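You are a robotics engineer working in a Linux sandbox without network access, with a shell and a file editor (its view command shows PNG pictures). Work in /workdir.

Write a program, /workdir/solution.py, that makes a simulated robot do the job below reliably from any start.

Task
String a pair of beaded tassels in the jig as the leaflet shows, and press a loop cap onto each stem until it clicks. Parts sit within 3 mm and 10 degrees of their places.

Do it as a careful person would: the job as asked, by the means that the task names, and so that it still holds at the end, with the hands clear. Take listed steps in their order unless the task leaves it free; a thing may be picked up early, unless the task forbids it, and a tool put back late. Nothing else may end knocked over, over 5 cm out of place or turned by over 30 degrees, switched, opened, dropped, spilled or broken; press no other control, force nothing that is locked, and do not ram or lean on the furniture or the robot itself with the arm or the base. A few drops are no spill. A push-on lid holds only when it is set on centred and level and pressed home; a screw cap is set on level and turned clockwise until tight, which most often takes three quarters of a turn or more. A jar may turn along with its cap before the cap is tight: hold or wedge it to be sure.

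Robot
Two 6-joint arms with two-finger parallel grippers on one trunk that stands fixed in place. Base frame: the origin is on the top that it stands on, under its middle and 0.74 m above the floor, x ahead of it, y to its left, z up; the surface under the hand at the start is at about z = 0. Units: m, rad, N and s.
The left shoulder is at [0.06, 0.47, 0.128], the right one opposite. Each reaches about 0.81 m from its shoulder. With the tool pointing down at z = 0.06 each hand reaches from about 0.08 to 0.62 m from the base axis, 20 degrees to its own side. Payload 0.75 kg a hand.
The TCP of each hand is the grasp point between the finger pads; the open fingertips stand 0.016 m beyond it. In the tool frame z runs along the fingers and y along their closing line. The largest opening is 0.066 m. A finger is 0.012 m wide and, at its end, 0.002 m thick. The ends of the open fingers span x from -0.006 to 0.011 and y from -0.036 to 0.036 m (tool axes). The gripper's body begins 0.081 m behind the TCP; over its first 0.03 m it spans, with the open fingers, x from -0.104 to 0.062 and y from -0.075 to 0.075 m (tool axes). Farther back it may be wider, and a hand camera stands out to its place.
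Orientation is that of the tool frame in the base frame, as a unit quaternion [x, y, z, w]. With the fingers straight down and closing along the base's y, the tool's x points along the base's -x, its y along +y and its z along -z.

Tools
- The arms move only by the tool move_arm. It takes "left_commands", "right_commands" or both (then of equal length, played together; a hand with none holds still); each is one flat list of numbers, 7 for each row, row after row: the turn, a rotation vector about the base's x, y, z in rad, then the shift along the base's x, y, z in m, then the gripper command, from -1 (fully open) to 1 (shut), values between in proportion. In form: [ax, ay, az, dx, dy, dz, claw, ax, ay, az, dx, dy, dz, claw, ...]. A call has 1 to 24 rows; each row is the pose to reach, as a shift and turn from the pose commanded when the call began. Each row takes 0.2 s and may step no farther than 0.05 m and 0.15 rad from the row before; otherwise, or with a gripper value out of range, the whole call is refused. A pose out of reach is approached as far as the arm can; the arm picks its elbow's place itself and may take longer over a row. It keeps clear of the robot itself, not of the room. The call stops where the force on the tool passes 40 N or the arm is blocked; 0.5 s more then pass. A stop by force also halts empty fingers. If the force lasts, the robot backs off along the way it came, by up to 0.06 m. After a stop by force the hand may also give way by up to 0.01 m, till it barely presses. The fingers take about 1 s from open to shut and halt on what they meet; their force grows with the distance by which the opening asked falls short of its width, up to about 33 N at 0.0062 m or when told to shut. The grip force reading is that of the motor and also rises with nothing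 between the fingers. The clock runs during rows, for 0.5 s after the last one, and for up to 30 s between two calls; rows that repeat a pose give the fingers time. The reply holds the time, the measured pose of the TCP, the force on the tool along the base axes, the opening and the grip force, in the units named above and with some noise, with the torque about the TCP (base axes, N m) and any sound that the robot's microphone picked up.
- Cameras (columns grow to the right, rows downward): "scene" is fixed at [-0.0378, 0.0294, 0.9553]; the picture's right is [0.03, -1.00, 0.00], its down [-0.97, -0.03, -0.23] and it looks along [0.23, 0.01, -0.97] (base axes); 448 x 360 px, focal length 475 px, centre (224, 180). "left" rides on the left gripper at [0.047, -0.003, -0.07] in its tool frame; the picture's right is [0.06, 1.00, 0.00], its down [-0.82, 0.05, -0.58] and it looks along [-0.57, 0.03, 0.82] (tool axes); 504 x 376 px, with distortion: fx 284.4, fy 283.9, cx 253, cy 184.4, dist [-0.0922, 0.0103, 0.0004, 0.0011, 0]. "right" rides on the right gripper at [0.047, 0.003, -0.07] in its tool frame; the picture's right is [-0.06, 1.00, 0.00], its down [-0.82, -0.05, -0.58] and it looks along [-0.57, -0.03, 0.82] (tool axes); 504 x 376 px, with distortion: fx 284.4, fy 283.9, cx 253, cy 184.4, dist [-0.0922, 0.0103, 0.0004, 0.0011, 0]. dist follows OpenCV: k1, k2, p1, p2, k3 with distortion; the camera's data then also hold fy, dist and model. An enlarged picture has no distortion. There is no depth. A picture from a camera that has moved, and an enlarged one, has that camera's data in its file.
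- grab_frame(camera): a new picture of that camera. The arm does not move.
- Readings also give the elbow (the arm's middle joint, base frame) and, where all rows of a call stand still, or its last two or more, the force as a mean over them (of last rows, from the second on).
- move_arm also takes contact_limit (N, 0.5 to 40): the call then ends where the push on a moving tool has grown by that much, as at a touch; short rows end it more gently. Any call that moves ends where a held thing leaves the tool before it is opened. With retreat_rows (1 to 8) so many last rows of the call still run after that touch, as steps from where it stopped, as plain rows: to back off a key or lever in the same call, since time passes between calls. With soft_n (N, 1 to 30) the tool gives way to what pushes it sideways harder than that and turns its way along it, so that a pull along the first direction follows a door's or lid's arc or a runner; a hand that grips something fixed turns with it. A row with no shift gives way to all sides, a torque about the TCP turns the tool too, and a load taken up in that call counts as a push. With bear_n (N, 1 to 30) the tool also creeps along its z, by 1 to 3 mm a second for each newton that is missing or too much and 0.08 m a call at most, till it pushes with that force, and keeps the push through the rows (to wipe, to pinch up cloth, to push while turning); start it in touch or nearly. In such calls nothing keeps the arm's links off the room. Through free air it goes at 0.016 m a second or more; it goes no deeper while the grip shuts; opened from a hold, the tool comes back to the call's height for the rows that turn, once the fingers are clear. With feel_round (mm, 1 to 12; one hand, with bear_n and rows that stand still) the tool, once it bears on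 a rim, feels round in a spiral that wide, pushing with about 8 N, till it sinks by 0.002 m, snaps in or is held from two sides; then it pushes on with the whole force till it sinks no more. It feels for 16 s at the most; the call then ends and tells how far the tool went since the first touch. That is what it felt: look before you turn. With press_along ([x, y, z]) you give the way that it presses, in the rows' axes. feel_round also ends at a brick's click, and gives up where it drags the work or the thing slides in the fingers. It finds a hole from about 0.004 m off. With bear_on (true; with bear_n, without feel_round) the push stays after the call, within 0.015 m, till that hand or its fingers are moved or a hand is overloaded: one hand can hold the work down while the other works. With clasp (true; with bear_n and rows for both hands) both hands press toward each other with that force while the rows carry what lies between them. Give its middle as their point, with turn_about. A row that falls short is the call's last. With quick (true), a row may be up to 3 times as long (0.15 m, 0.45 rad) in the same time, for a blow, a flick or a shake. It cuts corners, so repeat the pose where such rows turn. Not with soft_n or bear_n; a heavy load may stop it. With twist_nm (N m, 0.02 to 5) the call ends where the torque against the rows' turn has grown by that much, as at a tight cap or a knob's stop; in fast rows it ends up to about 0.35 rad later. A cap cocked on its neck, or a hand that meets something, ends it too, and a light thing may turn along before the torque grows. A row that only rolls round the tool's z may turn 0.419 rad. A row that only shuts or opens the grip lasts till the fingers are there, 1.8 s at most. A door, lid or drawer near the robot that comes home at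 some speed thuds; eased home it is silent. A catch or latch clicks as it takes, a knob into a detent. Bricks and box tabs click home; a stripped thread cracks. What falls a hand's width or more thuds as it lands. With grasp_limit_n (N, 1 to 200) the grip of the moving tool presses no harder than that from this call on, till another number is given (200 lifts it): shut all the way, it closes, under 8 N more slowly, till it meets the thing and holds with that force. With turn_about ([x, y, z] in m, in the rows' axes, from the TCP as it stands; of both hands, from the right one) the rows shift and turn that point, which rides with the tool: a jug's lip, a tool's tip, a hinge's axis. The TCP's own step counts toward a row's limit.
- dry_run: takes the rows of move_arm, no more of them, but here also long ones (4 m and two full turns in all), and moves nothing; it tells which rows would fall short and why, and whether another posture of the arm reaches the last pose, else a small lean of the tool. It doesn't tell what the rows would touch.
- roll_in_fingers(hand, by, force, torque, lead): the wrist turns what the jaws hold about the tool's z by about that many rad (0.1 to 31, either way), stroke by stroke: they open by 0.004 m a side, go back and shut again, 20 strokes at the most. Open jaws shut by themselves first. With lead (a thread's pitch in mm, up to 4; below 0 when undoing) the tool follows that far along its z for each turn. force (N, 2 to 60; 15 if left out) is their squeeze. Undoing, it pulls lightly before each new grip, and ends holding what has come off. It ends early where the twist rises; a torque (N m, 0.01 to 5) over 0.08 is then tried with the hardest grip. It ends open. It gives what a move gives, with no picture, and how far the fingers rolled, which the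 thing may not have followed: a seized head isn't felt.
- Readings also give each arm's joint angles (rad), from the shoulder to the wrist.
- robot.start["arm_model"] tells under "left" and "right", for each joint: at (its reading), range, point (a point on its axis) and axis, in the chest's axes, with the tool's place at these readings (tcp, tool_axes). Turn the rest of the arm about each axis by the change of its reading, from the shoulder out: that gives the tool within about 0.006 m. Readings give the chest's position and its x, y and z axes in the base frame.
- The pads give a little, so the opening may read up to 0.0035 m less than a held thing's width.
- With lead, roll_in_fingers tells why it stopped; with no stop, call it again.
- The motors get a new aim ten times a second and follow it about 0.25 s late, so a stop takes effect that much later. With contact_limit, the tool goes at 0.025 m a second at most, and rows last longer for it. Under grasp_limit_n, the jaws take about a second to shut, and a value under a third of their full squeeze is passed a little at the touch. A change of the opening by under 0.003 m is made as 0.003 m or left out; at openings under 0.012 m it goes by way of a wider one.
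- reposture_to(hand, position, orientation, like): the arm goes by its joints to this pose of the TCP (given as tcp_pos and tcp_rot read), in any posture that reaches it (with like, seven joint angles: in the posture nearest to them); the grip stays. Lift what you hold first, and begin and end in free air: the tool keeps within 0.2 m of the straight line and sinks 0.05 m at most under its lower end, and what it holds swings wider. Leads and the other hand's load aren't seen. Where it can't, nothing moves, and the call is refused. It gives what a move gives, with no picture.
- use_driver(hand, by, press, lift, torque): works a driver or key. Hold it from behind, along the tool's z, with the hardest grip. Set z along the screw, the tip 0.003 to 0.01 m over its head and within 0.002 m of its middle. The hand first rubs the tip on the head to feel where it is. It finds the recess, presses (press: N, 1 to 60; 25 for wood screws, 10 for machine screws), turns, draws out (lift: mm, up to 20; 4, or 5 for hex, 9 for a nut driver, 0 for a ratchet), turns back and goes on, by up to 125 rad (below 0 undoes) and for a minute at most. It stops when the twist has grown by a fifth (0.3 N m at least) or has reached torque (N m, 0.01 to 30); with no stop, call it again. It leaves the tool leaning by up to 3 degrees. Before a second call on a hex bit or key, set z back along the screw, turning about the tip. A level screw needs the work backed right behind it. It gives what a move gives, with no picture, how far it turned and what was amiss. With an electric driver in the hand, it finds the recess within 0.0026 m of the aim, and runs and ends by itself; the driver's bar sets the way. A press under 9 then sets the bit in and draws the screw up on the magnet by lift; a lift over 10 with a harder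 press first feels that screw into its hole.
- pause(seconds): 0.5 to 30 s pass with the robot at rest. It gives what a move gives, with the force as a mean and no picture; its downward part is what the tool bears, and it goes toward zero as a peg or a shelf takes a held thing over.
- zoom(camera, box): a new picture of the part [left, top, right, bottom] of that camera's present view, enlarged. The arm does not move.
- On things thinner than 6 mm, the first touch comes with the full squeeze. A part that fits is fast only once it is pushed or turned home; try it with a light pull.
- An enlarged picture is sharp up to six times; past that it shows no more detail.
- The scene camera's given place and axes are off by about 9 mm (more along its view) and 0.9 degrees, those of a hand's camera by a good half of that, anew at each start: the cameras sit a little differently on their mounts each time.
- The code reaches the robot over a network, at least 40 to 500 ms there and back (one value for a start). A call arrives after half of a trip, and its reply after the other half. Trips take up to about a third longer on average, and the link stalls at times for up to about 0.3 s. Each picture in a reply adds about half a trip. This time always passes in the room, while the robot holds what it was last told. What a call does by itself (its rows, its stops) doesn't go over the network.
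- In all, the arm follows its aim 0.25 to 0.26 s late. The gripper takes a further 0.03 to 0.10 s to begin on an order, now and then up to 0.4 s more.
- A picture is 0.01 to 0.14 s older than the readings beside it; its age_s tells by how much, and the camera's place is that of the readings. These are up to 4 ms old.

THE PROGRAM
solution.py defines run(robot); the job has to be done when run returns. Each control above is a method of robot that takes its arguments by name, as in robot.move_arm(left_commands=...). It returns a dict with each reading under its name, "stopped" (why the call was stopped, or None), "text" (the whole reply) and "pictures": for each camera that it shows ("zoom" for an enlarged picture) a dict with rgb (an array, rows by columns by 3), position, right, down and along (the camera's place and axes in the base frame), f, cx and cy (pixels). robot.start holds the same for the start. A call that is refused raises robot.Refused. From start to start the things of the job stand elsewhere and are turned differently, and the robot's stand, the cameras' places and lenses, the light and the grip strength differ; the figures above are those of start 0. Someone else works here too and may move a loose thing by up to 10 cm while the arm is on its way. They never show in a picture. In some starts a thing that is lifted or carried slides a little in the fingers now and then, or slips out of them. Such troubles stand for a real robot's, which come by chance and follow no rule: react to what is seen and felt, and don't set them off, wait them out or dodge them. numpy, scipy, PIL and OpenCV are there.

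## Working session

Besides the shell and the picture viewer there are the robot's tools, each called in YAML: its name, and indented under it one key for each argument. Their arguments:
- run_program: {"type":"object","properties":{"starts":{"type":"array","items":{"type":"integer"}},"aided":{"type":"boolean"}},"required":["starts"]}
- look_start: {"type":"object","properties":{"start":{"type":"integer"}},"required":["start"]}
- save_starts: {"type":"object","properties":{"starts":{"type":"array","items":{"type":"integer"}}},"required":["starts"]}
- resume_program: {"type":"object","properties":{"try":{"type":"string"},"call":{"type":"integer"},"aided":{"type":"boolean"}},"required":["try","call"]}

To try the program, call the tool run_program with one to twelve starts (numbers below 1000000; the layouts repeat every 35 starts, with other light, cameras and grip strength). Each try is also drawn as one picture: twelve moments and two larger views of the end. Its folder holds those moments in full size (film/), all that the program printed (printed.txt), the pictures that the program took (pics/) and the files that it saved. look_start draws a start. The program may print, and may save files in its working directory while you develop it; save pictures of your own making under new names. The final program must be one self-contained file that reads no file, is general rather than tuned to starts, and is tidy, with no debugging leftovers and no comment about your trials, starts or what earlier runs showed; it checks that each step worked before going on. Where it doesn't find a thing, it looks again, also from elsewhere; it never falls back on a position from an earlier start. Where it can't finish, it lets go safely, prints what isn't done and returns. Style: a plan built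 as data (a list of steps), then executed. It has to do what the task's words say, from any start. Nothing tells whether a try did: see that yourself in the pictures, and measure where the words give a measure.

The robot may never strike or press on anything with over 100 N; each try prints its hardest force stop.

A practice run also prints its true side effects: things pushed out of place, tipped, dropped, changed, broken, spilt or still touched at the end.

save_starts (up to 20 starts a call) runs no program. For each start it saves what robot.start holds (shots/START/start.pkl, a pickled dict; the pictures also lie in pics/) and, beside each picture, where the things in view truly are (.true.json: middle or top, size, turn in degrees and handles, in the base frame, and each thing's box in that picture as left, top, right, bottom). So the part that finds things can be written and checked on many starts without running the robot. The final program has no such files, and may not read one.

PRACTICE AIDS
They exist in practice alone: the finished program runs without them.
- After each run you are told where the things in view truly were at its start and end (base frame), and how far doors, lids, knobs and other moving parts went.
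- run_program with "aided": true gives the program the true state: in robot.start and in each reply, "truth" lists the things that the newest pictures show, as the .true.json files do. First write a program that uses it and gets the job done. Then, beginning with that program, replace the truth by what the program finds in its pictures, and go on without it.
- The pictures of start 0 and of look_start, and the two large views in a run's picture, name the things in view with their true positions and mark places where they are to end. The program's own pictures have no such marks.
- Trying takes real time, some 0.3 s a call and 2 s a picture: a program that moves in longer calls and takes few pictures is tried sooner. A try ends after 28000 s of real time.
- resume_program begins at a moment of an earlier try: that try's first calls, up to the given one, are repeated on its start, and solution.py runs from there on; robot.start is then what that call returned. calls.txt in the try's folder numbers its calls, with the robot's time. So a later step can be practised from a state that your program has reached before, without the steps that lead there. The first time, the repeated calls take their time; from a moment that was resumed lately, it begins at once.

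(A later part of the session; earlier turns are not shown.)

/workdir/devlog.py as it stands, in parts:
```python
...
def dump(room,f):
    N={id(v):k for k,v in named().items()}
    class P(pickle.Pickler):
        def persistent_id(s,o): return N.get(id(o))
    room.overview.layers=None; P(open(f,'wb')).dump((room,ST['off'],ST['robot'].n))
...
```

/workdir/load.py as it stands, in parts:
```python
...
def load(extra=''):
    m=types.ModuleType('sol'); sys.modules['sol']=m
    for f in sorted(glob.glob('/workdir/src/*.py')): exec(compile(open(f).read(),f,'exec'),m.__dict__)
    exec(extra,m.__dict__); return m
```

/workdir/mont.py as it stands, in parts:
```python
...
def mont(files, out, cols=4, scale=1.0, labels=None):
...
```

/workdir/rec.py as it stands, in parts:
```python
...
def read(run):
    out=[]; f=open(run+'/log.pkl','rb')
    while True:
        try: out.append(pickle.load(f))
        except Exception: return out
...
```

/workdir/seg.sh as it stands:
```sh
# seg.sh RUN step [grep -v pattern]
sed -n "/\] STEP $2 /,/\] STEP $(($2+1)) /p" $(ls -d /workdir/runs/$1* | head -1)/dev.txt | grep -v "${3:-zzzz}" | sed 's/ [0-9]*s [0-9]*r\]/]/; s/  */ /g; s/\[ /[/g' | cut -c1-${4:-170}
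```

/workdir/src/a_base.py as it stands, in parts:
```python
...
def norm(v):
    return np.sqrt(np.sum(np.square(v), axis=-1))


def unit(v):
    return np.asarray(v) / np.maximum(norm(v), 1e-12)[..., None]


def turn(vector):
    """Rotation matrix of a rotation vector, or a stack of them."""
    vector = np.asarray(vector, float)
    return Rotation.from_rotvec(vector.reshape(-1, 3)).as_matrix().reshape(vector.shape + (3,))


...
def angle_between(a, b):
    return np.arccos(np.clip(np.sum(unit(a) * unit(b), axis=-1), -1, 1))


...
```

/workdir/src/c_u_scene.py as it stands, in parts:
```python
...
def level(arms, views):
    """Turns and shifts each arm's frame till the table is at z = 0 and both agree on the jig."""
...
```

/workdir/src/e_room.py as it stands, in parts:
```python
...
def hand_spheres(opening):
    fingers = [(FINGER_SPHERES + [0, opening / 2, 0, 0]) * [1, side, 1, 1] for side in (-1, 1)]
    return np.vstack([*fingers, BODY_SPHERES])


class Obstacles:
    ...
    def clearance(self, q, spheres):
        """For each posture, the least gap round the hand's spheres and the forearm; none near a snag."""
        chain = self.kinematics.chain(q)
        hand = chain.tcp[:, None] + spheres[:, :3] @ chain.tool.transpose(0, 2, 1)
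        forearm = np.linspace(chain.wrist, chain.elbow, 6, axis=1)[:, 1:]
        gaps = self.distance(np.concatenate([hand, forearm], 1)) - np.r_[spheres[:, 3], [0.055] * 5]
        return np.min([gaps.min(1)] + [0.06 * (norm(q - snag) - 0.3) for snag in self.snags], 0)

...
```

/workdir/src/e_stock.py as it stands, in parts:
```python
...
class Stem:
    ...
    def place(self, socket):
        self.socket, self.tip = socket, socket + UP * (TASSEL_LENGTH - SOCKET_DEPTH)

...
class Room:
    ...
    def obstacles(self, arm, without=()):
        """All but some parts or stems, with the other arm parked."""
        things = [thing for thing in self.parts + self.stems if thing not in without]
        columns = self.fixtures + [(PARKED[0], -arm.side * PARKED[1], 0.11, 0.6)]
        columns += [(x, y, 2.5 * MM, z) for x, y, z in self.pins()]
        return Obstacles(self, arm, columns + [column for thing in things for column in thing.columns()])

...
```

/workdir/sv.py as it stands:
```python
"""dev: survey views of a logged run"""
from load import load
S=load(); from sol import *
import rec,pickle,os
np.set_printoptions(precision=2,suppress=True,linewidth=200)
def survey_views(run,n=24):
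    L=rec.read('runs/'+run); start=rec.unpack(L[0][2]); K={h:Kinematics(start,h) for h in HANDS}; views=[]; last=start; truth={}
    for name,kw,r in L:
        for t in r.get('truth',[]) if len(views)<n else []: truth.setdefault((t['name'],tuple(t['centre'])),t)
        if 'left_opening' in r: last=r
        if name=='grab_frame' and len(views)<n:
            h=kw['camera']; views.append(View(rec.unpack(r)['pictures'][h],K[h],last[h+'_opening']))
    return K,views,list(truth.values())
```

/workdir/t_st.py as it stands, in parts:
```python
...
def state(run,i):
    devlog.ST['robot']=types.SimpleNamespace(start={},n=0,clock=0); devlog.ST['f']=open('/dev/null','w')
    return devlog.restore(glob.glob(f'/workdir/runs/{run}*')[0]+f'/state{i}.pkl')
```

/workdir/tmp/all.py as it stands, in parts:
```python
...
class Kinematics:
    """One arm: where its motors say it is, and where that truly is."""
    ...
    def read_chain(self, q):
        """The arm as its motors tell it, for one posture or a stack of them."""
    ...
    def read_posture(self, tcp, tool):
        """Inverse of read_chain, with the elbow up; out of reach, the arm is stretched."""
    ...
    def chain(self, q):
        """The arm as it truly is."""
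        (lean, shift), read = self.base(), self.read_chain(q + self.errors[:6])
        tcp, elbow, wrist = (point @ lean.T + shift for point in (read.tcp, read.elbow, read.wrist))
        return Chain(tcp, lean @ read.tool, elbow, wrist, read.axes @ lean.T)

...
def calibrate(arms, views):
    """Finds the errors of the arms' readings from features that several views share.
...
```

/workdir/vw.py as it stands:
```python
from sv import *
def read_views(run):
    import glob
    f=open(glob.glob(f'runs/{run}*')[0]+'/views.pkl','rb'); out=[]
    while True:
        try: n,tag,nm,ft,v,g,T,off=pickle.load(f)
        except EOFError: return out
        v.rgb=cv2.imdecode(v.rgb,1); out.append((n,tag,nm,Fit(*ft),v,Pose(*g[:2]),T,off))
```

```bash
cd /workdir && cat > tmp/path.py <<'E'
import sys; from t_st import *
import rec
run,step,call=sys.argv[1],int(sys.argv[2]),int(sys.argv[3])
room=state(run,step); L=rec.read(glob.glob(f'runs/{run}*')[0])
n,k,r=L[call]; hand='left' if 'left_commands' in k else 'right'; arm=room.arms[hand=='right']; K=arm.kinematics
prev=next(x[2] for x in L[call-1::-1] if x[0]=='move_arm')
def q_of(r): return K.read_posture(np.array(r[hand+'_tcp_pos']),Rotation.from_quat(r[hand+'_tcp_rot']).as_matrix())
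q0,q1=q_of(prev),q_of(r); c0=K.read_chain(q0)
rows=np.array(k[hand+'_commands']).reshape(-1,7)
qs=K.read_posture(c0.tcp+rows[:,3:6],turn(rows[:,:3])@c0.tool); qs=np.vstack([q0,qs])
err=qs[-1]-q1; qs=qs-err*np.linspace(0,1,len(qs))[:,None]
print('tips',[s.tip*1e3 for s in room.stems],'sockets',[s.socket*1e3 for s in room.stems],'err',err/DEG)
sp=np.vstack([hand_spheres(r[hand+'_opening']),[0.003,0,0.012,0.011]])
ob=room.obstacles(arm,room.parts)
fine=np.vstack([np.linspace(a,b,4,endpoint=False) for a,b in zip(qs,qs[1:])]+[qs[-1]])
lag=fine.copy()
for i in range(1,len(fine)): lag[i]=lag[i-1]+(fine[i]-lag[i-1])*(1-np.exp(-0.05/0.15))
for i in range(0,len(fine),2): print(i/4,K.chain(fine[i]).tcp*1e3,ob.clearance(fine[i][None],sp)*1e3,K.chain(lag[i]).tcp*1e3,ob.clearance(lag[i][None],sp)*1e3)
E
PYTHONPATH=.:$PYTHONPATH python3 tmp/path.py 035_start106 6 211; grep -n 'crossing' runs/035_start106/dev.txt | head -8
```

```text
tips [array([267. ,  63.9, 177. ]), array([212.3, -22.6, 177.3])] sockets [array([266.9,  62.2,  40. ]), array([211.5, -21.6,  40. ])] err [ 0.  -0.9  1.3 -0.1 -0.2 -0.2]
0.0 [ 181.7 -246.1   58.4] [27.] [ 181.7 -246.1   58.4] [27.]
0.5 [ 186.6 -230.7   65. ] [29.] [ 183.6 -240.2   61. ] [27.3]
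1.0 [ 191.1 -215.3   71.2] [36.1] [ 186.9 -229.6   65.4] [29.4]
1.5 [ 196.3 -196.4   82.7] [47.9] [ 191.2 -215.3   72.8] [37.6]
2.0 [ 200.7 -178.    94.2] [56.] [ 195.7 -198.8   82.1] [48.2]
2.5 [ 204.4 -160.2  105.5] [68.3] [ 199.9 -181.6   92.4] [54.4]
3.0 [ 207.4 -142.9  116.7] [65.5] [ 203.6 -164.2  103.2] [65.5]
3.5 [ 209.7 -126.3  127.7] [54.7] [ 206.7 -147.1  114.1] [66.6]
4.0 [ 211.2 -110.3  138.5] [43.2] [ 209.2 -130.5  125. ] [58.3]
4.5 [212.1 -95.1 149.1] [32.4] [ 210.9 -114.4  135.8] [45.8]
5.0 [212.4 -80.6 159.4] [25.2] [212.  -99.  146.3] [34.8]
5.5 [211.9 -67.  169.3] [19.] [212.4 -84.4 156.7] [27.7]
6.0 [210.9 -54.2 179. ] [12.9] [212.1 -70.5 166.7] [19.9]
6.5 [209.3 -42.3 188.3] [7.9] [211.2 -57.5 176.5] [14.]
7.0 [207.1 -31.3 197.3] [1.2] [209.8 -45.4 185.9] [9.5]
7.5 [202.5 -14.1 196.4] [1.2] [207.1 -31.4 191.4] [-1.3]
8.0 [197.1   2.2 194.5] [13.3] [203.2 -16.2 193.5] [-1.6]
8.5 [193.3  12.1 190.5] [20.2] [199.1  -3.1 192.8] [8.2]
9.0 [189.3  21.7 186.1] [27.] [194.9   8.3 190.2] [16.5]
9.5 [189.3  21.9 186.1] [27.1] [192.3  15.  188.3] [21.4]
10.0 [189.4  22.1 186. ] [27.2] [190.9  18.5 187.2] [24.1]
12:[52 87s 374r] crossing [266.9  62.2  40.6] [0.4]
31:[77 123s 434r] crossing [211.5 -21.6  40.2] [0.1]
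54:[110 181s 555r] crossing [211.5 -22.  177.4] [0.1]
73:[139 229s 659r] crossing [266.9  62.9 177.2] [0.2]
92:[163 264s 741r] crossing [267.   63.9 177. ] [0.2]
113:[190 305s 825r] crossing [212.3 -22.6 177.3] [0.]
147:[281 454s 1135r] crossing [186.3  -6.7 176.4] [0.4]
175:[356 591s 1426r] crossing [260.1  64.  177.6] [0.1]
```

```bash
cd /workdir && cat > tmp/tiperr.py <<'E'
from vw import *
import glob,re,pickle,os
np.set_printoptions(precision=1,suppress=True,linewidth=200)
if not os.path.exists('tmp/tiperr.pkl'):
    rows=[]
    for d in sorted(glob.glob('runs/02[23]_*')+glob.glob('runs/035*')):
        for n,tag,nm,f,v,g,T,off in read_views(d[5:]):
            if tag=='held' or f.score<.5: continue
            C=np.array([t['centre'] for t in T if 'centre' in t and 'jig' not in t['name']]).reshape(-1,3)
            if tag=='target' and nm=='rod':
                k=(norm((C+off-f.position)[:,:2])<.013)&(C[:,2]<.17)&(C[:,2]>.06)
                if not k.any(): continue
                true=np.r_[C[k].mean(0)[:2],.178]
            elif tag=='examine' and nm!='tassel':
                k=(norm((C+off-f.position)[:,:2])<.010)&(C[:,2]<.04)
                if k.sum()!=1 or nm=='loop cap': continue
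                true=C[k][0]
            else: continue
            v.rgb=None; rows.append((d[5:],n,nm,f.position,true,off,v))
    pickle.dump(rows,open('tmp/tiperr.pkl','wb'))
rows=pickle.load(open('tmp/tiperr.pkl','rb'))
R=[]
for run,n,nm,p,true,off,v in rows:
    ray=unit(p-v.position); e=p-(true+off); e=e-ray*(e@ray)
    r=unit((v.tcp-v.kinematics.shoulder)*[1,1,0]); reach=norm((v.tcp-v.kinematics.shoulder)[:2])
    R.append((nm=='rod',reach*1e3,angle_between(v.tool[:,2],-UP)/DEG,e@r*1e3,e@np.cross(UP,r)*1e3,e[2]*1e3,norm(e)*1e3))
R=np.array(R)
for rod in (1,0):
  for lo,hi in ((0,35),(35,120)):
    for a,b in ((0,300),(300,380),(380,440),(440,500),(500,560),(560,620),(620,800)):
        k=(R[:,0]==rod)&(R[:,2]>=lo)&(R[:,2]<hi)&(R[:,1]>=a)&(R[:,1]<b)
        if k.sum()>2: print(rod,lo,a,k.sum(),R[k,3:6].mean(0),R[k,3:6].std(0),np.percentile(R[k,6],[50,90,100]))
E
PYTHONPATH=.:$PYTHONPATH python3 tmp/tiperr.py
```

```text
1 0 300 51 [ 0.2 -0.2 -0. ] [0.7 0.7 0.4] [1.1 1.6 1.9]
1 0 380 168 [-0.4  0.3 -0.4] [0.7 0.8 0.4] [1.1 1.9 3. ]
1 0 440 308 [-0.7  0.  -0.3] [0.9 0.9 0.5] [1.2 2.2 4.6]
1 0 500 290 [-1.4  0.  -0.1] [1.4 1.1 0.7] [1.7 3.4 7.6]
1 0 560 67 [-3.5 -0.4 -0.3] [1.7 1.1 1.2] [3.7 6.4 8.4]
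1 35 300 6 [-0.8  0.2 -1. ] [0.2 0.4 0.5] [1.3 1.8 2. ]
1 35 380 38 [-0.3  0.2 -0.3] [0.6 0.5 0.5] [1.  1.3 2.2]
1 35 440 61 [-0.6  0.1 -0.5] [0.8 0.4 0.5] [0.9 1.8 3.6]
1 35 500 56 [-1.3  0.1 -0.7] [1.  0.9 0.8] [1.6 2.9 6.6]
1 35 560 35 [-3.7  0.1 -1.2] [1.9 0.8 1.4] [4.2 6.6 8.2]
1 35 620 6 [-4.3  0.7 -0.5] [2.1 1.  1.9] [4.2 7.6 8.2]
0 0 0 199 [-0.7  0.2 -0.3] [1.1 1.8 0.7] [1.8 3.3 9.5]
0 0 300 153 [-0.9  0.1 -0.2] [1.5 2.3 0.6] [2.1 4.9 9.6]
0 0 380 105 [-1.3  0.1 -0.1] [1.5 1.6 0.5] [2.  4.  8.2]
0 0 440 42 [-1.9 -0.6  0.2] [1.8 2.  0.9] [2.2 5.  8.2]
0 0 500 15 [-0.9 -0.7 -0.1] [1.2 1.  0.4] [1.2 3.4 4.4]
0 0 560 6 [ 0.  -1.4 -0.1] [0.4 0.6 0.2] [1.7 2.1 2.1]
0 35 0 4 [-0.8  0.1 -0.1] [0.4 0.7 0.2] [1.2 1.5 1.5]
0 35 300 5 [-3.5  1.2 -0.1] [2.7 1.3 0.6] [3.9 7.1 7.8]
0 35 380 5 [ 0.1 -0.  -0.4] [1.5 0.3 0.6] [1.4 2.3 2.9]
0 35 440 3 [-2.7  0.6 -0.2] [1.9 0.5 0.2] [1.8 4.7 5.4]
0 35 500 3 [-1.7 -0.1 -0.2] [3.  0.3 0.4] [0.5 4.8 5.9]
```

```bash
cd /workdir && cat sv.py load.py && cat src/c_u_scene.py | sed -n 1,110p
```

```text
"""dev: survey views of a logged run"""
from load import load
S=load(); from sol import *
import rec,pickle,os
np.set_printoptions(precision=2,suppress=True,linewidth=200)
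def survey_views(run,n=24):
    L=rec.read('runs/'+run); start=rec.unpack(L[0][2]); K={h:Kinematics(start,h) for h in HANDS}; views=[]; last=start; truth={}
    for name,kw,r in L:
        for t in r.get('truth',[]) if len(views)<n else []: truth.setdefault((t['name'],tuple(t['centre'])),t)
        if 'left_opening' in r: last=r
        if name=='grab_frame' and len(views)<n:
            h=kw['camera']; views.append(View(rec.unpack(r)['pictures'][h],K[h],last[h+'_opening']))
    return K,views,list(truth.values())
import glob,sys,types
def load(extra=''):
    m=types.ModuleType('sol'); sys.modules['sol']=m
    for f in sorted(glob.glob('/workdir/src/*.py')): exec(compile(open(f).read(),f,'exec'),m.__dict__)
    exec(extra,m.__dict__); return m


# ---------------------------------------------------------------- the table from above

class Overview:
    """What several views agree on at one height, as a picture from above with the table made grey."""

    def __init__(self, views, z, pitch):
        self.z, self.pitch, self.corner = z, pitch, np.array([-0.08, -0.56])
        self.size = int(0.66 / pitch), int(1.12 / pitch)
        self.ground = self.points(np.indices(self.size).transpose(1, 2, 0))
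        self.layers = np.full((len(views), *self.size, 3), 255, np.uint8)
        for layer, view in zip(self.layers, views):
            pixels = view.pixels(self.ground)
            shown = (sample(view.free(3 * MM), pixels) > 0) & (norm(self.ground - view.position) < 0.48)
            colours = sample(view.rgb, pixels)[shown].astype(np.float32)
            if len(colours) > 100:
                layer[shown] = np.minimum(colours * 120 / table_colour(colours[::7]), 254)
        self.tint = tints(median_shown(self.layers, 120))

    def points(self, cells):
        flat = self.corner + np.asarray(cells) * self.pitch
        return np.concatenate([flat, np.full_like(flat[..., :1], self.z)], -1)

    def at(self, image, points):
        cells = np.round((points[..., :2] - self.corner) / self.pitch).astype(int)
        return image[tuple(np.moveaxis(np.clip(cells, 0, np.subtract(self.size, 1)), -1, 0))]

    def disc(self, radius):
        return cv2.getStructuringElement(cv2.MORPH_ELLIPSE, (2 * round(radius / self.pitch) + 1,) * 2)

    def peaks(self, image, least, apart):
        """Cells of the highest points, best first."""
        top, cells = (image >= cv2.dilate(image, self.disc(apart))) & (image > least), []
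        for cell in np.argwhere(top)[np.argsort(-image[top])]:
            if all(norm(cell - other) * self.pitch > apart for other in cells):
                cells.append(cell)
        return cells

    def wooden_blocks(self, size, dark):
        """Rough poses of light or dark wooden rectangles, best first."""
        red, yellow = self.tint[..., 1], self.tint[..., 2]
        wood = ((red > 0.1) & (red < 0.5) & (yellow > 0.05) & (yellow < 0.5)).astype(np.float32)
        wood *= np.where((red > yellow) == dark, 1, 0.4).astype(np.float32)
        half = int(0.75 * size[0] / self.pitch)
        around = np.pad(np.indices((2 * half + 1,) * 2).transpose(1, 2, 0) - half, [(0, 0), (0, 0), (0, 1)])
        angles, scores = np.arange(0, 180, 4) * DEG, []
        for angle in angles:
            beyond = (np.abs(around @ about(2, angle) * self.pitch) - size / 2)[..., :2].max(2)
            inside, border = beyond < 0, (beyond >= 0) & (beyond < 12 * MM)
            scores.append(cv2.filter2D(wood, -1, np.float32(inside / inside.sum() - 0.7 * border / border.sum())))
        best, poses = np.argmax(scores, 0), []
        for cell in self.peaks(np.max(scores, 0), 0.2, 0.05):
            axes = about(2, angles[best[tuple(cell)]])
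            near = box_distance(Box(self.points(cell), axes, size / 2), self.ground) < 30 * MM
            middle = np.average(self.ground[near], axis=0, weights=wood[near] ** 3)
            poses.append(Pose(np.r_[middle[:2], size[2]], axes))
        return poses

    def glints(self):
        """How much, in most views, the grey round a cell changes in every direction, as on a small plain thing."""
        layers = []
        for rgb in self.layers:
            tint = cv2.GaussianBlur(tints(rgb), (0, 0), 0.8 * MM / self.pitch)
            shown = cv2.erode(np.float32(rgb[..., 0] < 255), self.disc(4 * MM))
            grey = cv2.erode(np.float32(norm(tint[..., 1:]) < 0.2), self.disc(1.5 * MM)) * shown
            dx, dy = (np.tanh(8 * slope * MM / self.pitch) * grey for slope in np.gradient(tint[..., 0]))
            xx, yy, xy = (cv2.GaussianBlur(a * b, (0, 0), 5 * MM / self.pitch) for a, b in ((dx, dx), (dy, dy), (dx, dy)))
            least = np.sqrt(np.maximum((xx + yy) / 2 - np.hypot((xx - yy) / 2, xy), 0))
            layers.append(np.where(cv2.erode(shown, self.disc(4 * MM)) > 0, np.minimum(least * 500, 254), 255))
        return cv2.GaussianBlur(median_shown(np.uint8(layers)[..., None], 0)[..., 0] / np.float32(100), (0, 0), 1)


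def median_shown(layers, otherwise):
    """The median of some pictures, in which 255 stands for not shown."""
    count = (layers[..., :1] < 255).sum(0)
    middle = np.take_along_axis(np.sort(layers, axis=0), count[None] // 2 % len(layers), 0)[0]
    return np.where(count > 0, middle, otherwise).astype(np.uint8)


def best_views(views, points, count):
    """The views that show the most of some points, the nearest first."""
    shares = [view.shows(points).mean() for view in views]
    ranked = sorted(zip(shares, views), key=lambda pair: norm(points.mean(0) - pair[1].position) - pair[0])
    return [view for share, view in ranked[:count] if share > 0.4]


def fit_block(shape, rough, views):
    near = best_views(views, rough.position + shape.edges[::5, :3] @ rough.axes.T, 6)
    if not near:
        return Fit(*rough, 0, 0, np.ones(6))
    patches = [patch(view, rough.position, 1.3 * shape.extent) for view in near]
    guesses = search(shape, patches, about(2, np.arange(-6, 7, 2) * DEG) @ rough.axes, [0.027, 0.027, 0.012], 2)
    return best_fit(shape, guesses, patches, widths=(3, 2, 2, 1.5, 1, 1, 0.7, 0.5), leeway=(5 * MM, 3 * DEG))


def find_jig(views):
    fits = [fit_block(JIG, rough, views) for rough in Overview(views, JIG_SIZE[2], 3 * MM).wooden_blocks(JIG_SIZE, True)[:4]]
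    fits = [found for found in fits if found.score > 0.3]
    if not fits:
        raise Trouble("the jig is not to be seen")
    return max(fits, key=lambda found: found.score)


def find_boards(views):
    rough = Overview(views, BOARD_SIZE[2], 3 * MM).wooden_blocks(BOARD_SIZE, False)[:2]
    return [board for board in (fit_block(BOARD, pose, views) for pose in rough) if board.score > 0.25]


def level(arms, views):
```

```bash
cd /workdir && sed -n 110,135p src/c_u_scene.py && cat > tmp/flex.py <<'E'
"""does a gravity term in the arm model help?"""
from sv import *
import sol,sys,glob,time
rows=pickle.load(open('tmp/tiperr.pkl','rb'))
runs=sorted({r[0] for r in rows}); far=lambda run: sum(norm((r[6].tcp-r[6].kinematics.shoulder)[:2])>.5 for r in rows if r[0]==run and r[2]=='rod')
runs=sorted(runs,key=far,reverse=True)[:12][int(sys.argv[1])::2]
base_chain,base_tw=Kinematics.chain,Kinematics.camera_twists
def levers(K,q):
    c=K.read_chain(q); m=c.tcp-c.tool[...,2]*0.12
    piv=np.stack([np.broadcast_to(K.shoulder,m.shape)]*2+[c.elbow]+[c.wrist]*3,-2)
    return np.sum(c.axes*np.cross(m[...,None,:]-piv,-UP),-1)[...,1:5]
def chain(K,q):
    q=np.array(q,float); q[...,1:5]+=levers(K,q)*K.errors[18:22]; return base_chain(K,q)
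def tw(K,q):
    t=base_tw(K,q); return np.vstack([t,t[1:5]*levers(K,q)[:,None]])
Kinematics.chain=chain; Kinematics.camera_twists=tw
S0=ERROR_SPREAD.copy(); mf=sol.matched_features
for run in runs:
    cache={}
    def mf2(v):
        if not cache: cache[0]=mf(v)
        return cache[0]
    sol.matched_features=mf2
    for name,sp in (('none',[1e-6]*4),('flex',[.05,.05,.1,.1])):
        sol.ERROR_SPREAD=np.r_[S0,sp]
        K,views,T=survey_views(run); P,ag=calibrate(list(K.values()),views); level(list(K.values()),views)
        E=[]
        for r in rows:
            if r[0]!=run: continue
            v=r[6]; k=K['left' if v.kinematics.shoulder[1]>0 else 'right']
            local=(r[3]-v.position)@v.axes; w=copy.copy(v); w.kinematics=k; w.place(); p=w.position+w.axes@local
            E.append((unit(p-w.position),p,r[4],r[2]=='rod',norm((v.tcp-k.shoulder)[:2])))
        # best planar rigid motion between frames
        A=[];b=[]
        for ray,p,t,_,_ in E:
            Pm=np.eye(3)-np.outer(ray,ray); A.append(Pm@np.c_[X,Y,np.cross(UP,t)]); b.append(Pm@(p-t))
        A=np.vstack(A); b=np.concatenate(b); x=np.linalg.lstsq(A,b,rcond=None)[0]; e=norm((b-A@x).reshape(-1,3))*1e3
        rod=np.array([e_[3] for e_ in E]); 
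        print(run,name,ag,'rod',np.percentile(e[rod],[50,90,100]),'parts',np.percentile(e[~rod],[50,90,100]),K['left'].errors[18:],K['right'].errors[18:],flush=True)
E
(PYTHONPATH=.:$PYTHONPATH OMP_NUM_THREADS=1 python3 tmp/flex.py 0 > tmp/o0.txt 2>&1 & PYTHONPATH=.:$PYTHONPATH OMP_NUM_THREADS=1 python3 tmp/flex.py 1 > tmp/o1.txt 2>&1; wait); cat tmp/o0.txt tmp/o1.txt | sed 's/np.int64//g'
```

```text
def level(arms, views):
    """Turns and shifts each arm's frame till the table is at z = 0 and both agree on the jig."""
    boards = Overview(views, BOARD_SIZE[2], 3 * MM).wooden_blocks(BOARD_SIZE, False)[:2]
    jig, motions = find_jig(views), []
    for arm in arms:
        own = [view for view in views if view.kinematics is arm]
        board = min(boards, key=lambda pose: norm(pose.position - arm.shoulder), default=None)
        rows, values = [np.diag(np.repeat([1 / 0.02, 1 / 0.01], 3))], [np.zeros(6)]
        for shape, rough, top, weights in ((BOARD, board, BOARD_SIZE[2], UP), (JIG, jig, JIG_SIZE[2], np.ones(3))):
            found = rough and fit_block(shape, Pose(*rough[:2]), own)
            for corner in shape.bodies[0][:4] if found and found.score > 0.3 else ():
                seen, wanted = found.position + found.axes @ corner, rough.position + rough.axes @ corner
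                rows.append(np.c_[np.cross(np.eye(3), seen).T, np.eye(3)] * weights[:, None] / MM)
                values.append((np.r_[wanted[:2], top] - seen) * weights / MM)
        motion = np.linalg.lstsq(np.vstack(rows), np.concatenate(values), rcond=None)[0]
        arm.carry(turn(motion[:3]), motion[3:])
        motions.append(motion)
    for view in views:
        view.place()
    return np.mean(motions, 0)


Box = namedtuple("Box", "position axes half")


def box_distance(box, points):
035_start131 none [(1806), (1280)] rod [1.02 1.62 3.  ] parts [1.22 2.1  2.89] [ 0. -0. -0. -0.] [-0. -0. -0. -0.]
035_start131 flex [(1813), (1285)] rod [1.09 1.84 3.38] parts [1.58 2.53 3.48] [-0.    0.05 -0.04 -0.11] [-0.01 -0.02 -0.04 -0.04]
022_start51 none [(2108), (1081)] rod [1.27 1.6  1.88] parts [0.98 1.68 2.41] [-0.  0. -0.  0.] [ 0. -0. -0. -0.]
022_start51 flex [(2102), (1078)] rod [1.16 1.78 1.88] parts [0.9  1.7  1.86] [-0.   -0.01 -0.03  0.  ] [ 0.01  0.03 -0.   -0.06]
035_start105 none [(1883), (1018)] rod [0.76 1.3  1.49] parts [0.88 1.5  1.64] [ 0.  0. -0.  0.] [ 0. -0. -0. -0.]
035_start105 flex [(1879), (1018)] rod [0.77 1.27 1.51] parts [0.96 1.45 1.73] [0.   0.   0.01 0.  ] [ 0.01 -0.   -0.   -0.  ]
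022_start45 none [(1465), (1438)] rod [0.78 1.15 1.2 ] parts [0.77 1.41 1.59] [-0. -0. -0. -0.] [ 0.  0. -0.  0.]
022_start45 flex [(1465), (1445)] rod [0.76 1.17 1.28] parts [0.79 1.49 1.74] [-0.01  0.01 -0.03 -0.04] [0.01 0.01 0.01 0.01]
023_start64 none [(2150), (1562)] rod [2.37 3.43 3.59] parts [2.38 2.91 3.01] [ 0. -0. -0. -0.] [ 0. -0.  0. -0.]
023_start64 flex [(2164), (1574)] rod [2.33 2.84 3.31] parts [2.1  2.47 2.87] [-0.   -0.01 -0.06 -0.05] [ 0.01  0.02 -0.   -0.05]
022_start44 none [(1199), (1148)] rod [1.19 1.71 2.28] parts [0.99 2.27 2.45] [ 0. -0. -0. -0.] [-0. -0.  0. -0.]
022_start44 flex [(1218), (1150)] rod [1.3  1.66 2.39] parts [1.03 2.42 2.79] [ 0.01 -0.02  0.01  0.03] [-0.    0.02 -0.01 -0.05]
035_start121 none [(1673), (1252)] rod [1.44 1.94 2.22] parts [1.4  1.92 2.27] [-0.  0. -0.  0.] [ 0. -0. -0. -0.]
035_start121 flex [(1684), (1254)] rod [1.39 1.92 2.24] parts [1.6  2.38 2.82] [-0.   -0.03 -0.01  0.04] [-0.01  0.   -0.03 -0.04]
035_start119 none [(2377), (1282)] rod [0.71 1.12 1.79] parts [0.83 1.26 1.7 ] [-0. -0.  0. -0.] [ 0. -0. -0. -0.]
035_start119 flex [(2379), (1285)] rod [0.66 1.09 1.5 ] parts [0.89 1.24 1.62] [-0.01 -0.02  0.    0.02] [-0.    0.02 -0.01 -0.03]
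023_start63 none [(1782), (1305)] rod [1.2  1.68 2.29] parts [1.12 1.8  2.63] [ 0.  0. -0.  0.] [ 0. -0. -0. -0.]
023_start63 flex [(1783), (1305)] rod [0.9  1.49 1.87] parts [1.05 1.49 1.84] [0.01 0.01 0.01 0.01] [ 0.01 -0.   -0.   -0.01]
023_start57 none [(1125), (1172)] rod [1.97 2.61 2.74] parts [1.78 2.7  2.82] [-0. -0.  0. -0.] [-0. -0.  0. -0.]
023_start57 flex [(1134), (1173)] rod [2.11 2.94 3.21] parts [2.36 3.41 4.  ] [-0.01 -0.03 -0.    0.01] [-0.01  0.04 -0.   -0.08]
022_start43 none [(1469), (1318)] rod [1.06 1.6  2.32] parts [1.86 2.89 3.3 ] [ 0.  0. -0. -0.] [-0. -0. -0. -0.]
022_start43 flex [(1471), (1328)] rod [1.15 1.82 3.2 ] parts [1.86 2.7  2.97] [-0.    0.05 -0.02 -0.09] [-0.01 -0.01 -0.02 -0.  ]
023_start55 none [(1291), (1433)] rod [1.87 2.38 2.56] parts [1.42 3.84 4.04] [-0. -0.  0. -0.] [ 0. -0.  0. -0.]
023_start55 flex [(1296), (1429)] rod [1.99 2.4  2.65] parts [1.72 4.04 4.28] [-0.02  0.01 -0.02 -0.04] [ 0.   -0.    0.   -0.01]
```

```bash
cd /workdir && sed -i 's/^base_chain,base_tw/runs=[r for r in sorted({r[0] for r in rows}) if r[-3:] in sys.argv[2:]] or runs\nbase_chain,base_tw/' tmp/flex.py && cat >> tmp/flex.py <<'E'
        if len(sys.argv)>2:
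            ee=(b-A@x).reshape(-1,3)*1e3; rr=[r for r in rows if r[0]==run]
            for h in (1,-1):
                for lo,hi in ((0,.4),(.4,.5),(.5,.8)):
                    k=[i for i,r in enumerate(rr) if r[2]=='rod' and np.sign(r[6].kinematics.shoulder[1])==h and lo<E[i][4]<hi]
                    if k: print('   ',h,lo,len(k),ee[k].mean(0),ee[k].std(0))
E
(PYTHONPATH=.:$PYTHONPATH OMP_NUM_THREADS=1 python3 tmp/flex.py 0 102 104 > tmp/o0.txt 2>&1 & PYTHONPATH=.:$PYTHONPATH OMP_NUM_THREADS=1 python3 tmp/flex.py 1 109 > tmp/o1.txt 2>&1; wait); cat tmp/o0.txt tmp/o1.txt | sed 's/np.int64//g'; for s in 102 104 109; do grep crossing runs/035_start$s/dev.txt | cut -d'[' -f3 | tr '\n' ' '; echo; done
```

```text
035_start102 none [(1295), (1343)] rod [2.46 3.16 3.63] parts [2.35 3.42 4.15] [-0. -0.  0. -0.] [-0. -0. -0. -0.]
    1 0 5 [-0.07  2.26 -0.79] [0.36 0.41 0.76]
    1 0.4 9 [-0.44  1.69 -0.14] [0.7  0.87 0.7 ]
    -1 0.5 14 [-0.43 -2.13 -0.35] [0.61 0.9  0.69]
035_start102 flex [(1289), (1327)] rod [2.22 3.03 3.49] parts [2.53 3.43 4.42] [-0.01 -0.04 -0.01  0.04] [-0.01  0.01 -0.03 -0.04]
    1 0 5 [ 0.29  1.93 -0.61] [0.36 0.52 0.79]
    1 0.4 9 [-0.12  1.46 -0.11] [0.76 0.85 0.66]
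    -1 0.5 14 [-0.47 -1.97 -0.25] [0.69 0.86 0.68]
035_start104 none [(1475), (1400)] rod [2.68 4.96 5.42] parts [3.51 6.03 6.24] [-0. -0. -0. -0.] [ 0. -0. -0. -0.]
    1 0 9 [-0.98  2.26 -0.61] [0.85 0.41 0.6 ]
    1 0.4 7 [-1.04  1.59  0.7 ] [0.43 0.29 0.34]
    -1 0.5 12 [-0.18 -3.32 -0.33] [1.   1.3  1.69]
035_start104 flex [(1464), (1400)] rod [3.46 6.02 6.38] parts [4.75 7.4  7.66] [-0.01 -0.   -0.03 -0.01] [ 0.    0.   -0.01 -0.03]
    1 0 9 [-1.18  2.95 -0.73] [0.93 0.45 0.78]
    1 0.4 7 [-1.35  2.26  1.03] [0.43 0.36 0.46]
    -1 0.5 12 [-0.04 -4.16 -0.64] [1.21 1.48 1.95]
035_start109 none [(1166), (1150)] rod [2.57 3.76 4.26] parts [2.74 3.94 3.98] [ 0.  0. -0.  0.] [ 0. -0.  0. -0.]
    1 0 16 [0.49 0.87 0.15] [0.74 0.69 0.55]
    1 0.4 5 [0.64 2.11 1.1 ] [1.04 0.96 0.51]
    -1 0.5 12 [-1.07 -2.89 -1.24] [0.53 0.48 0.23]
035_start109 flex [(1178), (1147)] rod [2.86 4.46 4.92] parts [2.69 4.49 5.5 ] [ 0.01  0.05 -0.03 -0.06] [ 0.   -0.03 -0.    0.02]
    1 0 16 [0.39 1.4  0.06] [0.79 0.79 0.7 ]
    1 0.4 5 [0.53 2.6  1.35] [0.98 1.13 0.49]
    -1 0.5 12 [-1.19 -3.46 -1.42] [0.72 0.61 0.29]
316.9 133.4  39.7]  222.6  98.7  39.7]  221.8  92.5 178.3]  317.  132.2 177. ]  316.  132.9 176.8]  222.2  93.  179. ]  222.1  93.  178.8]  316.4 133.5 176.9]  316.8 131.9 177.1]  222.1  92.1 179. ]  222.2  93.2 179.1]  317.3 132.4 177.3]  315.9 132.3 177. ]  222.1  93.  179.4]  222.2  92.7 178.7]  
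287.6 161.9  39.5]  194.  125.3  39.7]  196.3 117.9 180. ]  287.5 162.4 177.1]  287.1 161.8 177.3]  196.2 117.1 180.5]  195.1 124.6 178.3]  287.  161.7 177.2]  287.8 162.1 176.6]  196.5 117.3 179.8]  196.6 117.  180.4]  287.1 161.9 176.9]  287.  161.8 177.1]  196.4 116.8 180.6]  196.6 117.1 180.4]  
199.6 163.2  40.7]  296.8 139.9  40.6]  294.3 132.8 178. ]  200.  162.2 178.4]  198.6 161.8 178. ]  294.2 132.5 178.2]  294.3 133.  177.7]  199.5 161.8 178.4]  198.  161.9 177.8]  294.2 132.7 177.8]  297.  140.2 177.7]  199.3 161.7 178.1]  199.5 161.8 178.3]  294.3 132.9 177.8]  294.5 132.1 178.4]  295.8 139.6 177. ]  198.6 162.1 178.5]  
```

```bash
cd /workdir && sh seg.sh 035_start105 4 'pick\|examine' 150 | head -36;  sh seg.sh 035_start119 4 'pick\|examine\|target' 150 | head -26; sh seg.sh 035_start121 4 'examine\|target' 150 | head -40
```

```text
[149] STEP 4 set the silk ball in place 0
[151] flat [0. -0. 1.]
[153] flat [-0. -0. 1.]
[155] grasp miss [-0.2 -0.2 0.8] cost 20.6 jaws 37 tilt 40 pitch -140 spot [4. 0. 10.5]
[156] shut opening 24.4 force 24.1 
[158] held silk ball #37 0.64 at [4.8 -0.1 11.1] moved [1. -0.2 0.4] turned 0 pitch -140 roll 0 
[163] put down silk ball [200.4 99.4 16.3] 86.02541240455527
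[172] grasp miss [1. -0.6 1.1] cost 2.4 jaws 37 tilt 10 pitch 25 spot [4. 0. 10.5]
[173] shut opening 24.6 force 24.2 
[175] held silk ball #40 0.58 at [3.3 0.3 12.6] moved [-1. -1.1 0.8] turned 6 pitch 26 roll 5 
[177] target rod #41 0.64 at [183.6 -10.7 178. ] moved [-0.2 -0.1 -0. ] tilt 0 plain
[179] target rod #42 0.68 at [183.2 -10.9 178. ] moved [-0.6 -0.3 0. ] tilt 0 brass
[179] crossing [183.3 -10.7 177.6] [0.1]
[181] held silk ball #43 0.54 at [3.4 -0. 12.4] moved [0.1 -0.3 -0.1] turned 6 pitch 31 roll 8 
[182] hover miss [0.3 0.4 -0.9] F [5.1, -12.8, 2.8] op 24.6 
[183] down miss [1.8 -2.9 10.4] F [0.7, -2.1, 13.3] op 24.6 
[185] held silk ball #44 0.67 at [4.2 -0.2 10.9] moved [0.7 -0.1 -1.6] turned 39 pitch 68 roll 25 
[187] target rod #45 0.62 at [183.3 -10.8 177.6] moved [-0. -0.2 0. ] tilt 0 brass
[189] target rod #46 0.67 at [183.6 -10.5 177.7] moved [0.3 0.2 0. ] tilt 0 brass
[189] crossing [183.4 -10.8 177.6] [0.2]
[191] held silk ball #47 0.76 at [4.2 -0.3 10.6] moved [0.1 -0.1 -0.3] turned 0 pitch 68 roll 26 
[195] hover miss [-0.2 -0.2 0.6] F [5.3, -7.5, -1.8] op 24.6 
[196] down miss [-0.2 -2.1 10.3] F [2.4, -0.9, 10.4] op 24.6 
[198] held silk ball #48 0.69 at [4.2 -0.3 10.6] moved [-0. -0. 0.] turned 0 pitch 68 roll 26 
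[200] target rod #49 0.64 at [183.2 -10.9 177.6] moved [-0.2 -0.1 -0. ] tilt 0 brass
[202] target rod #50 0.72 at [183.6 -10.8 177.6] moved [0.2 -0. 0. ] tilt 0 brass
[202] crossing [183.5 -10.8 177.7] [0.3]
[204] held silk ball #51 0.70 at [4.1 -0.3 10.7] moved [-0.1 0. 0.1] turned 0 pitch 68 roll 26 
[206] hover miss [0.2 -0.6 0.3] F [1.6, -1.1, 3.8] op 24.6 
[207] down miss [-0.4 -1.6 10.1] F [1.5, -2.8, 9.7] op 24.6 
[209] held silk ball #52 0.72 at [4.2 -0.3 10.6] moved [0.1 -0. -0.1] turned 0 pitch 68 roll 26 
[211] target rod #53 0.66 at [183.6 -10.9 177.7] moved [0.2 -0. -0. ] tilt 0 brass
[213] target rod #54 0.71 at [183.3 -10.8 177.7] moved [-0.1 0. 0. ] tilt 0 brass
[213] crossing [183.3 -10.9 177.5] [0.2]
[215] held silk ball #55 0.73 at [4.1 -0.3 10.7] moved [-0.1 0. 0.1] turned 0 pitch 68 roll 26 
[217] hover miss [0.5 -0.1 -0.1] F [1.6, 0.1, 3.3] op 24.6 
[147] STEP 4 set the silk ball in place 0
[150] flat [0. -0. 1.]
[153] flat [0. -0. 1.]
[155] flat [0. -0. 1.]
[160] grasp miss [-0. -0.5 -0.9] cost 22.8 jaws 37 tilt 35 pitch -145 spot [4. 0. 10.5]
[161] shut opening 24.4 force 29.7 
[163] held silk ball #37 0.74 at [3. -0.1 9.5] moved [-1.1 0.2 -0.3] turned 1 pitch -145 roll -1 
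[168] put down silk ball [179.2 59.9 16.2] 90.89469467470892
[175] grasp miss [1. -0.4 -0.2] cost 1.5 jaws 37 tilt 15 pitch -15 spot [4. 0. 8.]
[176] shut opening 24.4 force 30.0 
[178] held silk ball #39 0.57 at [1.7 0.1 8.2] moved [-1.5 -0.3 -0.8] turned 19 pitch 2 roll 10 
[182] crossing [251.4 -28.9 177.1] [0.1]
[184] held silk ball #42 0.52 at [1.8 -0. 7.9] moved [0.1 -0.1 -0.3] turned 1 pitch 1 roll 8 
[186] hover miss [0.2 0.1 -0.5] F [2.2, -4.8, 5.3] op 24.4 
[187] down miss [1.3 0.1 11.1] F [6.1, -14.5, 11.5] op 24.4 
[189] held silk ball #43 0.52 at [1.8 -0. 7.9] moved [-0. 0. -0.] turned 1 pitch 2 roll 9 
[193] crossing [251.6 -29. 177.2] [0.1]
[195] held silk ball #46 0.52 at [1.8 -0. 7.8] moved [0.1 -0. -0.1] turned 2 pitch 0 roll 9 
[199] hover miss [0.4 0.1 -0.8] F [3.3, -7.7, 0.1] op 24.4 
[200] down miss [0.3 -0.6 11. ] F [4.5, -12.4, 9.8] op 24.4 
[202] held silk ball #47 0.50 at [1.8 -0. 7.8] moved [0. 0. -0.] turned 2 pitch -2 roll 9 
[206] crossing [251.6 -28.7 176.8] [0.1]
[208] held silk ball #50 0.50 at [1.8 -0.1 7.8] moved [-0.1 -0. 0.1] turned 2 pitch 1 roll 9 
[212] hover miss [0.2 -0. -0.1] F [1.9, -7.4, 2.6] op 24.4 
[213] down miss [0.5 -0.2 11.4] F [5.8, -13.3, 11.3] op 24.4 
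[215] held silk ball #51 0.54 at [1.8 -0. 7.8] moved [0. 0. -0.] turned 1 pitch 2 roll 9 
[154] STEP 4 set the silk ball in place 0
[154] pick silk ball [200.4 329.3 10. ] known False left direct True cost 1.5
[157] flat [0. -0. 1.]
[157] pick silk ball [201.4 329.5 11.2] known True left direct False cost 37.0
[159] flat [0. -0. 1.]
[159] pick silk ball [199.9 329. 10.7] known True left direct False cost 34.8
[161] grasp miss [-0.2 0.3 -0. ] cost 20.8 jaws 37 tilt 40 pitch -140 spot [4. 0. 10.5]
[162] shut opening 24.6 force 26.3 
[164] held silk ball #37 0.69 at [3.4 0.3 8.9] moved [-0.4 -0. -0.8] turned 0 pitch -140 roll 1 
[171] put down silk ball [180.2 -0.9 15.6] 86.09063349839785
[171] pick silk ball [180.2 -0.9 15.6] known False left direct True cost 3.0
[174] pick silk ball [180. -0.6 14.1] known False left direct True cost 2.7
[176] pick silk ball [180.9 0.1 13.3] known True left direct True cost 2.4
[178] pick silk ball [180.6 -0.1 12.7] known True left direct True cost 1.6
[182] grasp miss [-1.1 0.6 -0.4] cost 1.6 jaws 37 tilt 25 pitch 25 spot [4. 0. 8.]
[183] shut opening 24.4 force 25.2 
[185] held silk ball #41 0.66 at [5.2 0. 6. ] moved [1.5 1. -1.2] turned 78 pitch 103 roll -7 
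[185] TROUBLE there is no way to string the silk ball as it is held
[194] put down silk ball [180.5 19.5 15.6] 63.360266279186845
[194] pick silk ball [180.5 19.5 15.6] known False left direct True cost 1.6
[196] pick silk ball [180.5 19.7 13. ] known False left direct True cost 1.8
[198] pick silk ball [181.7 20.4 13.9] known True left direct True cost 4.0
[200] pick silk ball [180.3 19.8 12.9] known True left direct True cost 1.8
[204] grasp miss [-0.1 -0.6 0.3] cost 1.8 jaws 37 tilt 14 pitch 50 spot [4. 0. 8.]
[205] shut opening 24.5 force 26.1 
[207] held silk ball #45 0.71 at [4.5 0.4 8.5] moved [1. -0.3 0.1] turned 1 pitch 49 roll 1 
[211] crossing [274.2 -56.7 177.5] [0.1]
[213] held silk ball #48 0.77 at [4.7 0.2 8.2] moved [0.2 -0.1 -0.3] turned 0 pitch 49 roll 1 
[216] hover miss [-0.4 0.4 -0.7] F [1.6, -3.3, 2.5] op 24.5 
[217] down miss [-0. 0.6 -2.5] F [-1.2, 1.0, 2.7] op 24.5 
[218] held silk ball #49 0.75 at [4.7 0.2 8.3] moved [-0. -0. 0.1] turned 0 pitch 49 roll 1 
[219] down miss [0.9 0.6 -0.3] F [0.4, -1.0, 3.8] op 24.5 
[220] down miss [0.7 0.3 -0.2] F [1.4, -2.0, 4.7] op 24.5 
[221] held silk ball #50 0.64 at [4.8 0.1 8.2] moved [0.1 -0. -0.1] turned 0 pitch 49 roll 1 
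[224] done [('pink', 0, -2, 96, 0), ('bell', -1, -2, 84, 0), ('silk', 0, -1, 104, 0)]
[224] STEP 5 set the silk ball in place 1
```

```bash
cd /workdir && for s in 105 119 121 131 114; do sh seg.sh 035_start$s 4 'target' 150 | grep -A4 -m1 'put down' | grep 'put down\|examine'; sh seg.sh 035_start$s 4 | grep 'examine' | tail -n +3 | head -5| cut -c1-150; echo; done; python3 - <<'E'
import glob; from mont import mont
F=[]
for s,ns in ((105,(38,39,40,44,47)),(119,(38,39,42)),(121,(38,39,40,41,42,43))):
    F+=[glob.glob(f'runs/035_start{s}/d{n:03d}*')[0] for n in ns]
mont(F,'tmp/m.png',7)
E
```

```text
[163] put down silk ball [200.4 99.4 16.3] 86.02541240455527
[166] examine silk ball #38 0.72 at [199. 97.8 14.6] moved [-1.3 -1.5 -1.7] tilt 82 [('silk', 2, -1, -2, 81)] {'silk ': 43} 1 pink
[168] examine silk ball #39 0.58 at [199.6 98.2 13.4] moved [0.5 0.4 -1.2] tilt 32 [('silk', 1, -1, 0, 81)] {'silk ': 75} 2 pink
[166] examine silk ball #38 0.72 at [199. 97.8 14.6] moved [-1.3 -1.5 -1.7] tilt 82 [('silk', 2, -1, -2, 81)] {'silk ': 43} 1 pink
[168] examine silk ball #39 0.58 at [199.6 98.2 13.4] moved [0.5 0.4 -1.2] tilt 32 [('silk', 1, -1, 0, 81)] {'silk ': 75} 2 pink
[251] examine silk ball #64 0.69 at [198.5 99.8 12.8] moved [-1.5 -0.4 -2. ] tilt 40 [('silk', 0, -1, 0, 41)] {'silk ': 52} 1 pink
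[253] examine silk ball #65 0.78 at [197.8 99.8 13.4] moved [-0.8 0. 0.6] tilt 41 [('silk', 1, -1, 0, 41)] {'silk ': 97} 2 pink
[255] examine silk ball #66 0.74 at [198.7 99.9 12.9] moved [1. 0.1 -0.5] tilt 41 [('silk', 0, -1, 0, 41)] {'silk ': 51} 3 pink

[168] put down silk ball [179.2 59.9 16.2] 90.89469467470892
[171] examine silk ball #38 0.57 at [183.9 60.1 12.8] moved [4.7 0.2 -3.4] tilt 1 [('silk', -2, -1, 0, 99)] {'silk ': 33} 1 pink
[155] examine silk ball #36 0.78 at [372.3 28.5 10.8] moved [0.1 -0.1 -0.1] tilt 0 [('silk', 0, 0, 1, 180)] {'silk ': 56} 3 pink
[171] examine silk ball #38 0.57 at [183.9 60.1 12.8] moved [4.7 0.2 -3.4] tilt 1 [('silk', -2, -1, 0, 99)] {'silk ': 33} 1 pink
[260] examine silk ball #63 0.76 at [243.7 -278.3 19.8] moved [-1.4 0.2 1.9] tilt 0 [('silk', 3, 0, 0, 0)] {'tasse': 1, 'silk ': 49} 1 pink

[171] put down silk ball [180.2 -0.9 15.6] 86.09063349839785
[174] examine silk ball #38 0.80 at [180. -0.7 14.1] moved [-0.2 0.2 -1.5] tilt 81 [('silk', 0, -1, -1, 81)] {'silk ': 50} 1 pink
[176] examine silk ball #39 0.60 at [180.9 0.1 13.3] moved [0.9 0.8 -0.7] tilt 5 [('silk', 0, -2, 0, 81)] {'silk ': 73} 2 pink
[174] examine silk ball #38 0.80 at [180. -0.7 14.1] moved [-0.2 0.2 -1.5] tilt 81 [('silk', 0, -1, -1, 81)] {'silk ': 50} 1 pink
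[176] examine silk ball #39 0.60 at [180.9 0.1 13.3] moved [0.9 0.8 -0.7] tilt 5 [('silk', 0, -2, 0, 81)] {'silk ': 73} 2 pink
[178] examine silk ball #40 0.54 at [180.6 -0.1 12.7] moved [-0.2 -0.2 -0.7] tilt 1 [('silk', 0, -1, 0, 81)] {'silk ': 35} 3 pink
[196] examine silk ball #42 0.76 at [180.5 19.6 13.1] moved [-0. 0.1 -2.5] tilt 64 [('silk', 0, -1, 0, 64)] {'silk ': 53} 1 pink
[198] examine silk ball #43 0.73 at [181.7 20.4 13.9] moved [1.2 0.7 0.9] tilt 63 [('silk', -1, -2, -1, 64)] {'silk ': 79} 2 pink

[194] put down silk ball [200.5 -100.5 15.5] 87.69880767627977
[197] examine silk ball #46 0.72 at [200.8 -101.2 14.6] moved [0.3 -0.7 -0.9] tilt 99 [('silk', 1, -1, -2, 99)] {'silk ': 40} 1 pink
[200] examine silk ball #47 0.53 at [202.1 -103.6 12.6] moved [1.3 -2.4 -2. ] tilt 3 [('silk', -1, 1, 0, 99)] {'silk ': 54} 2 pink
[197] examine silk ball #46 0.72 at [200.8 -101.2 14.6] moved [0.3 -0.7 -0.9] tilt 99 [('silk', 1, -1, -2, 99)] {'silk ': 40} 1 pink
[200] examine silk ball #47 0.53 at [202.1 -103.6 12.6] moved [1.3 -2.4 -2. ] tilt 3 [('silk', -1, 1, 0, 99)] {'silk ': 54} 2 pink
[202] examine silk ball #48 0.54 at [202. -103.7 12.4] moved [-0.2 -0.1 -0.2] tilt 0 [('silk', 0, 1, 1, 99)] {'silk ': 27} 3 pink
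[288] examine silk ball #73 0.77 at [157.8 -37.3 13.9] moved [-1. 1.7 -2.6] tilt 40 [('silk', 1, -1, -1, 139)] {'silk ': 48} 1 pink
[290] examine silk ball #74 0.74 at [157.9 -38.4 12.8] moved [0.1 -1.1 -1. ] tilt 41 [('silk', 1, 0, 0, 139)] {'silk ': 90} 2 pink

[172] put down silk ball [179. -21. 15.4] 86.20251575637535
[175] examine silk ball #38 0.78 at [182.6 -22.3 14.5] moved [3.7 -1.3 -0.9] tilt 99 [('silk', 1, 1, -1, 81)] {'silk ': 46} 1 pink
[177] examine silk ball #39 0.69 at [181.6 -21.1 15.3] moved [-1. 1.1 0.9] tilt 80 [('silk', 2, -1, -2, 81)] {'silk ': 76} 2 pink
[175] examine silk ball #38 0.78 at [182.6 -22.3 14.5] moved [3.7 -1.3 -0.9] tilt 99 [('silk', 1, 1, -1, 81)] {'silk ': 46} 1 pink
[177] examine silk ball #39 0.69 at [181.6 -21.1 15.3] moved [-1. 1.1 0.9] tilt 80 [('silk', 2, -1, -2, 81)] {'silk ': 76} 2 pink
[179] examine silk ball #40 0.76 at [182.8 -22.1 14.7] moved [1.2 -1. -0.6] tilt 81 [('silk', 1, 0, -2, 81)] {'silk ': 36} 3 pink
```

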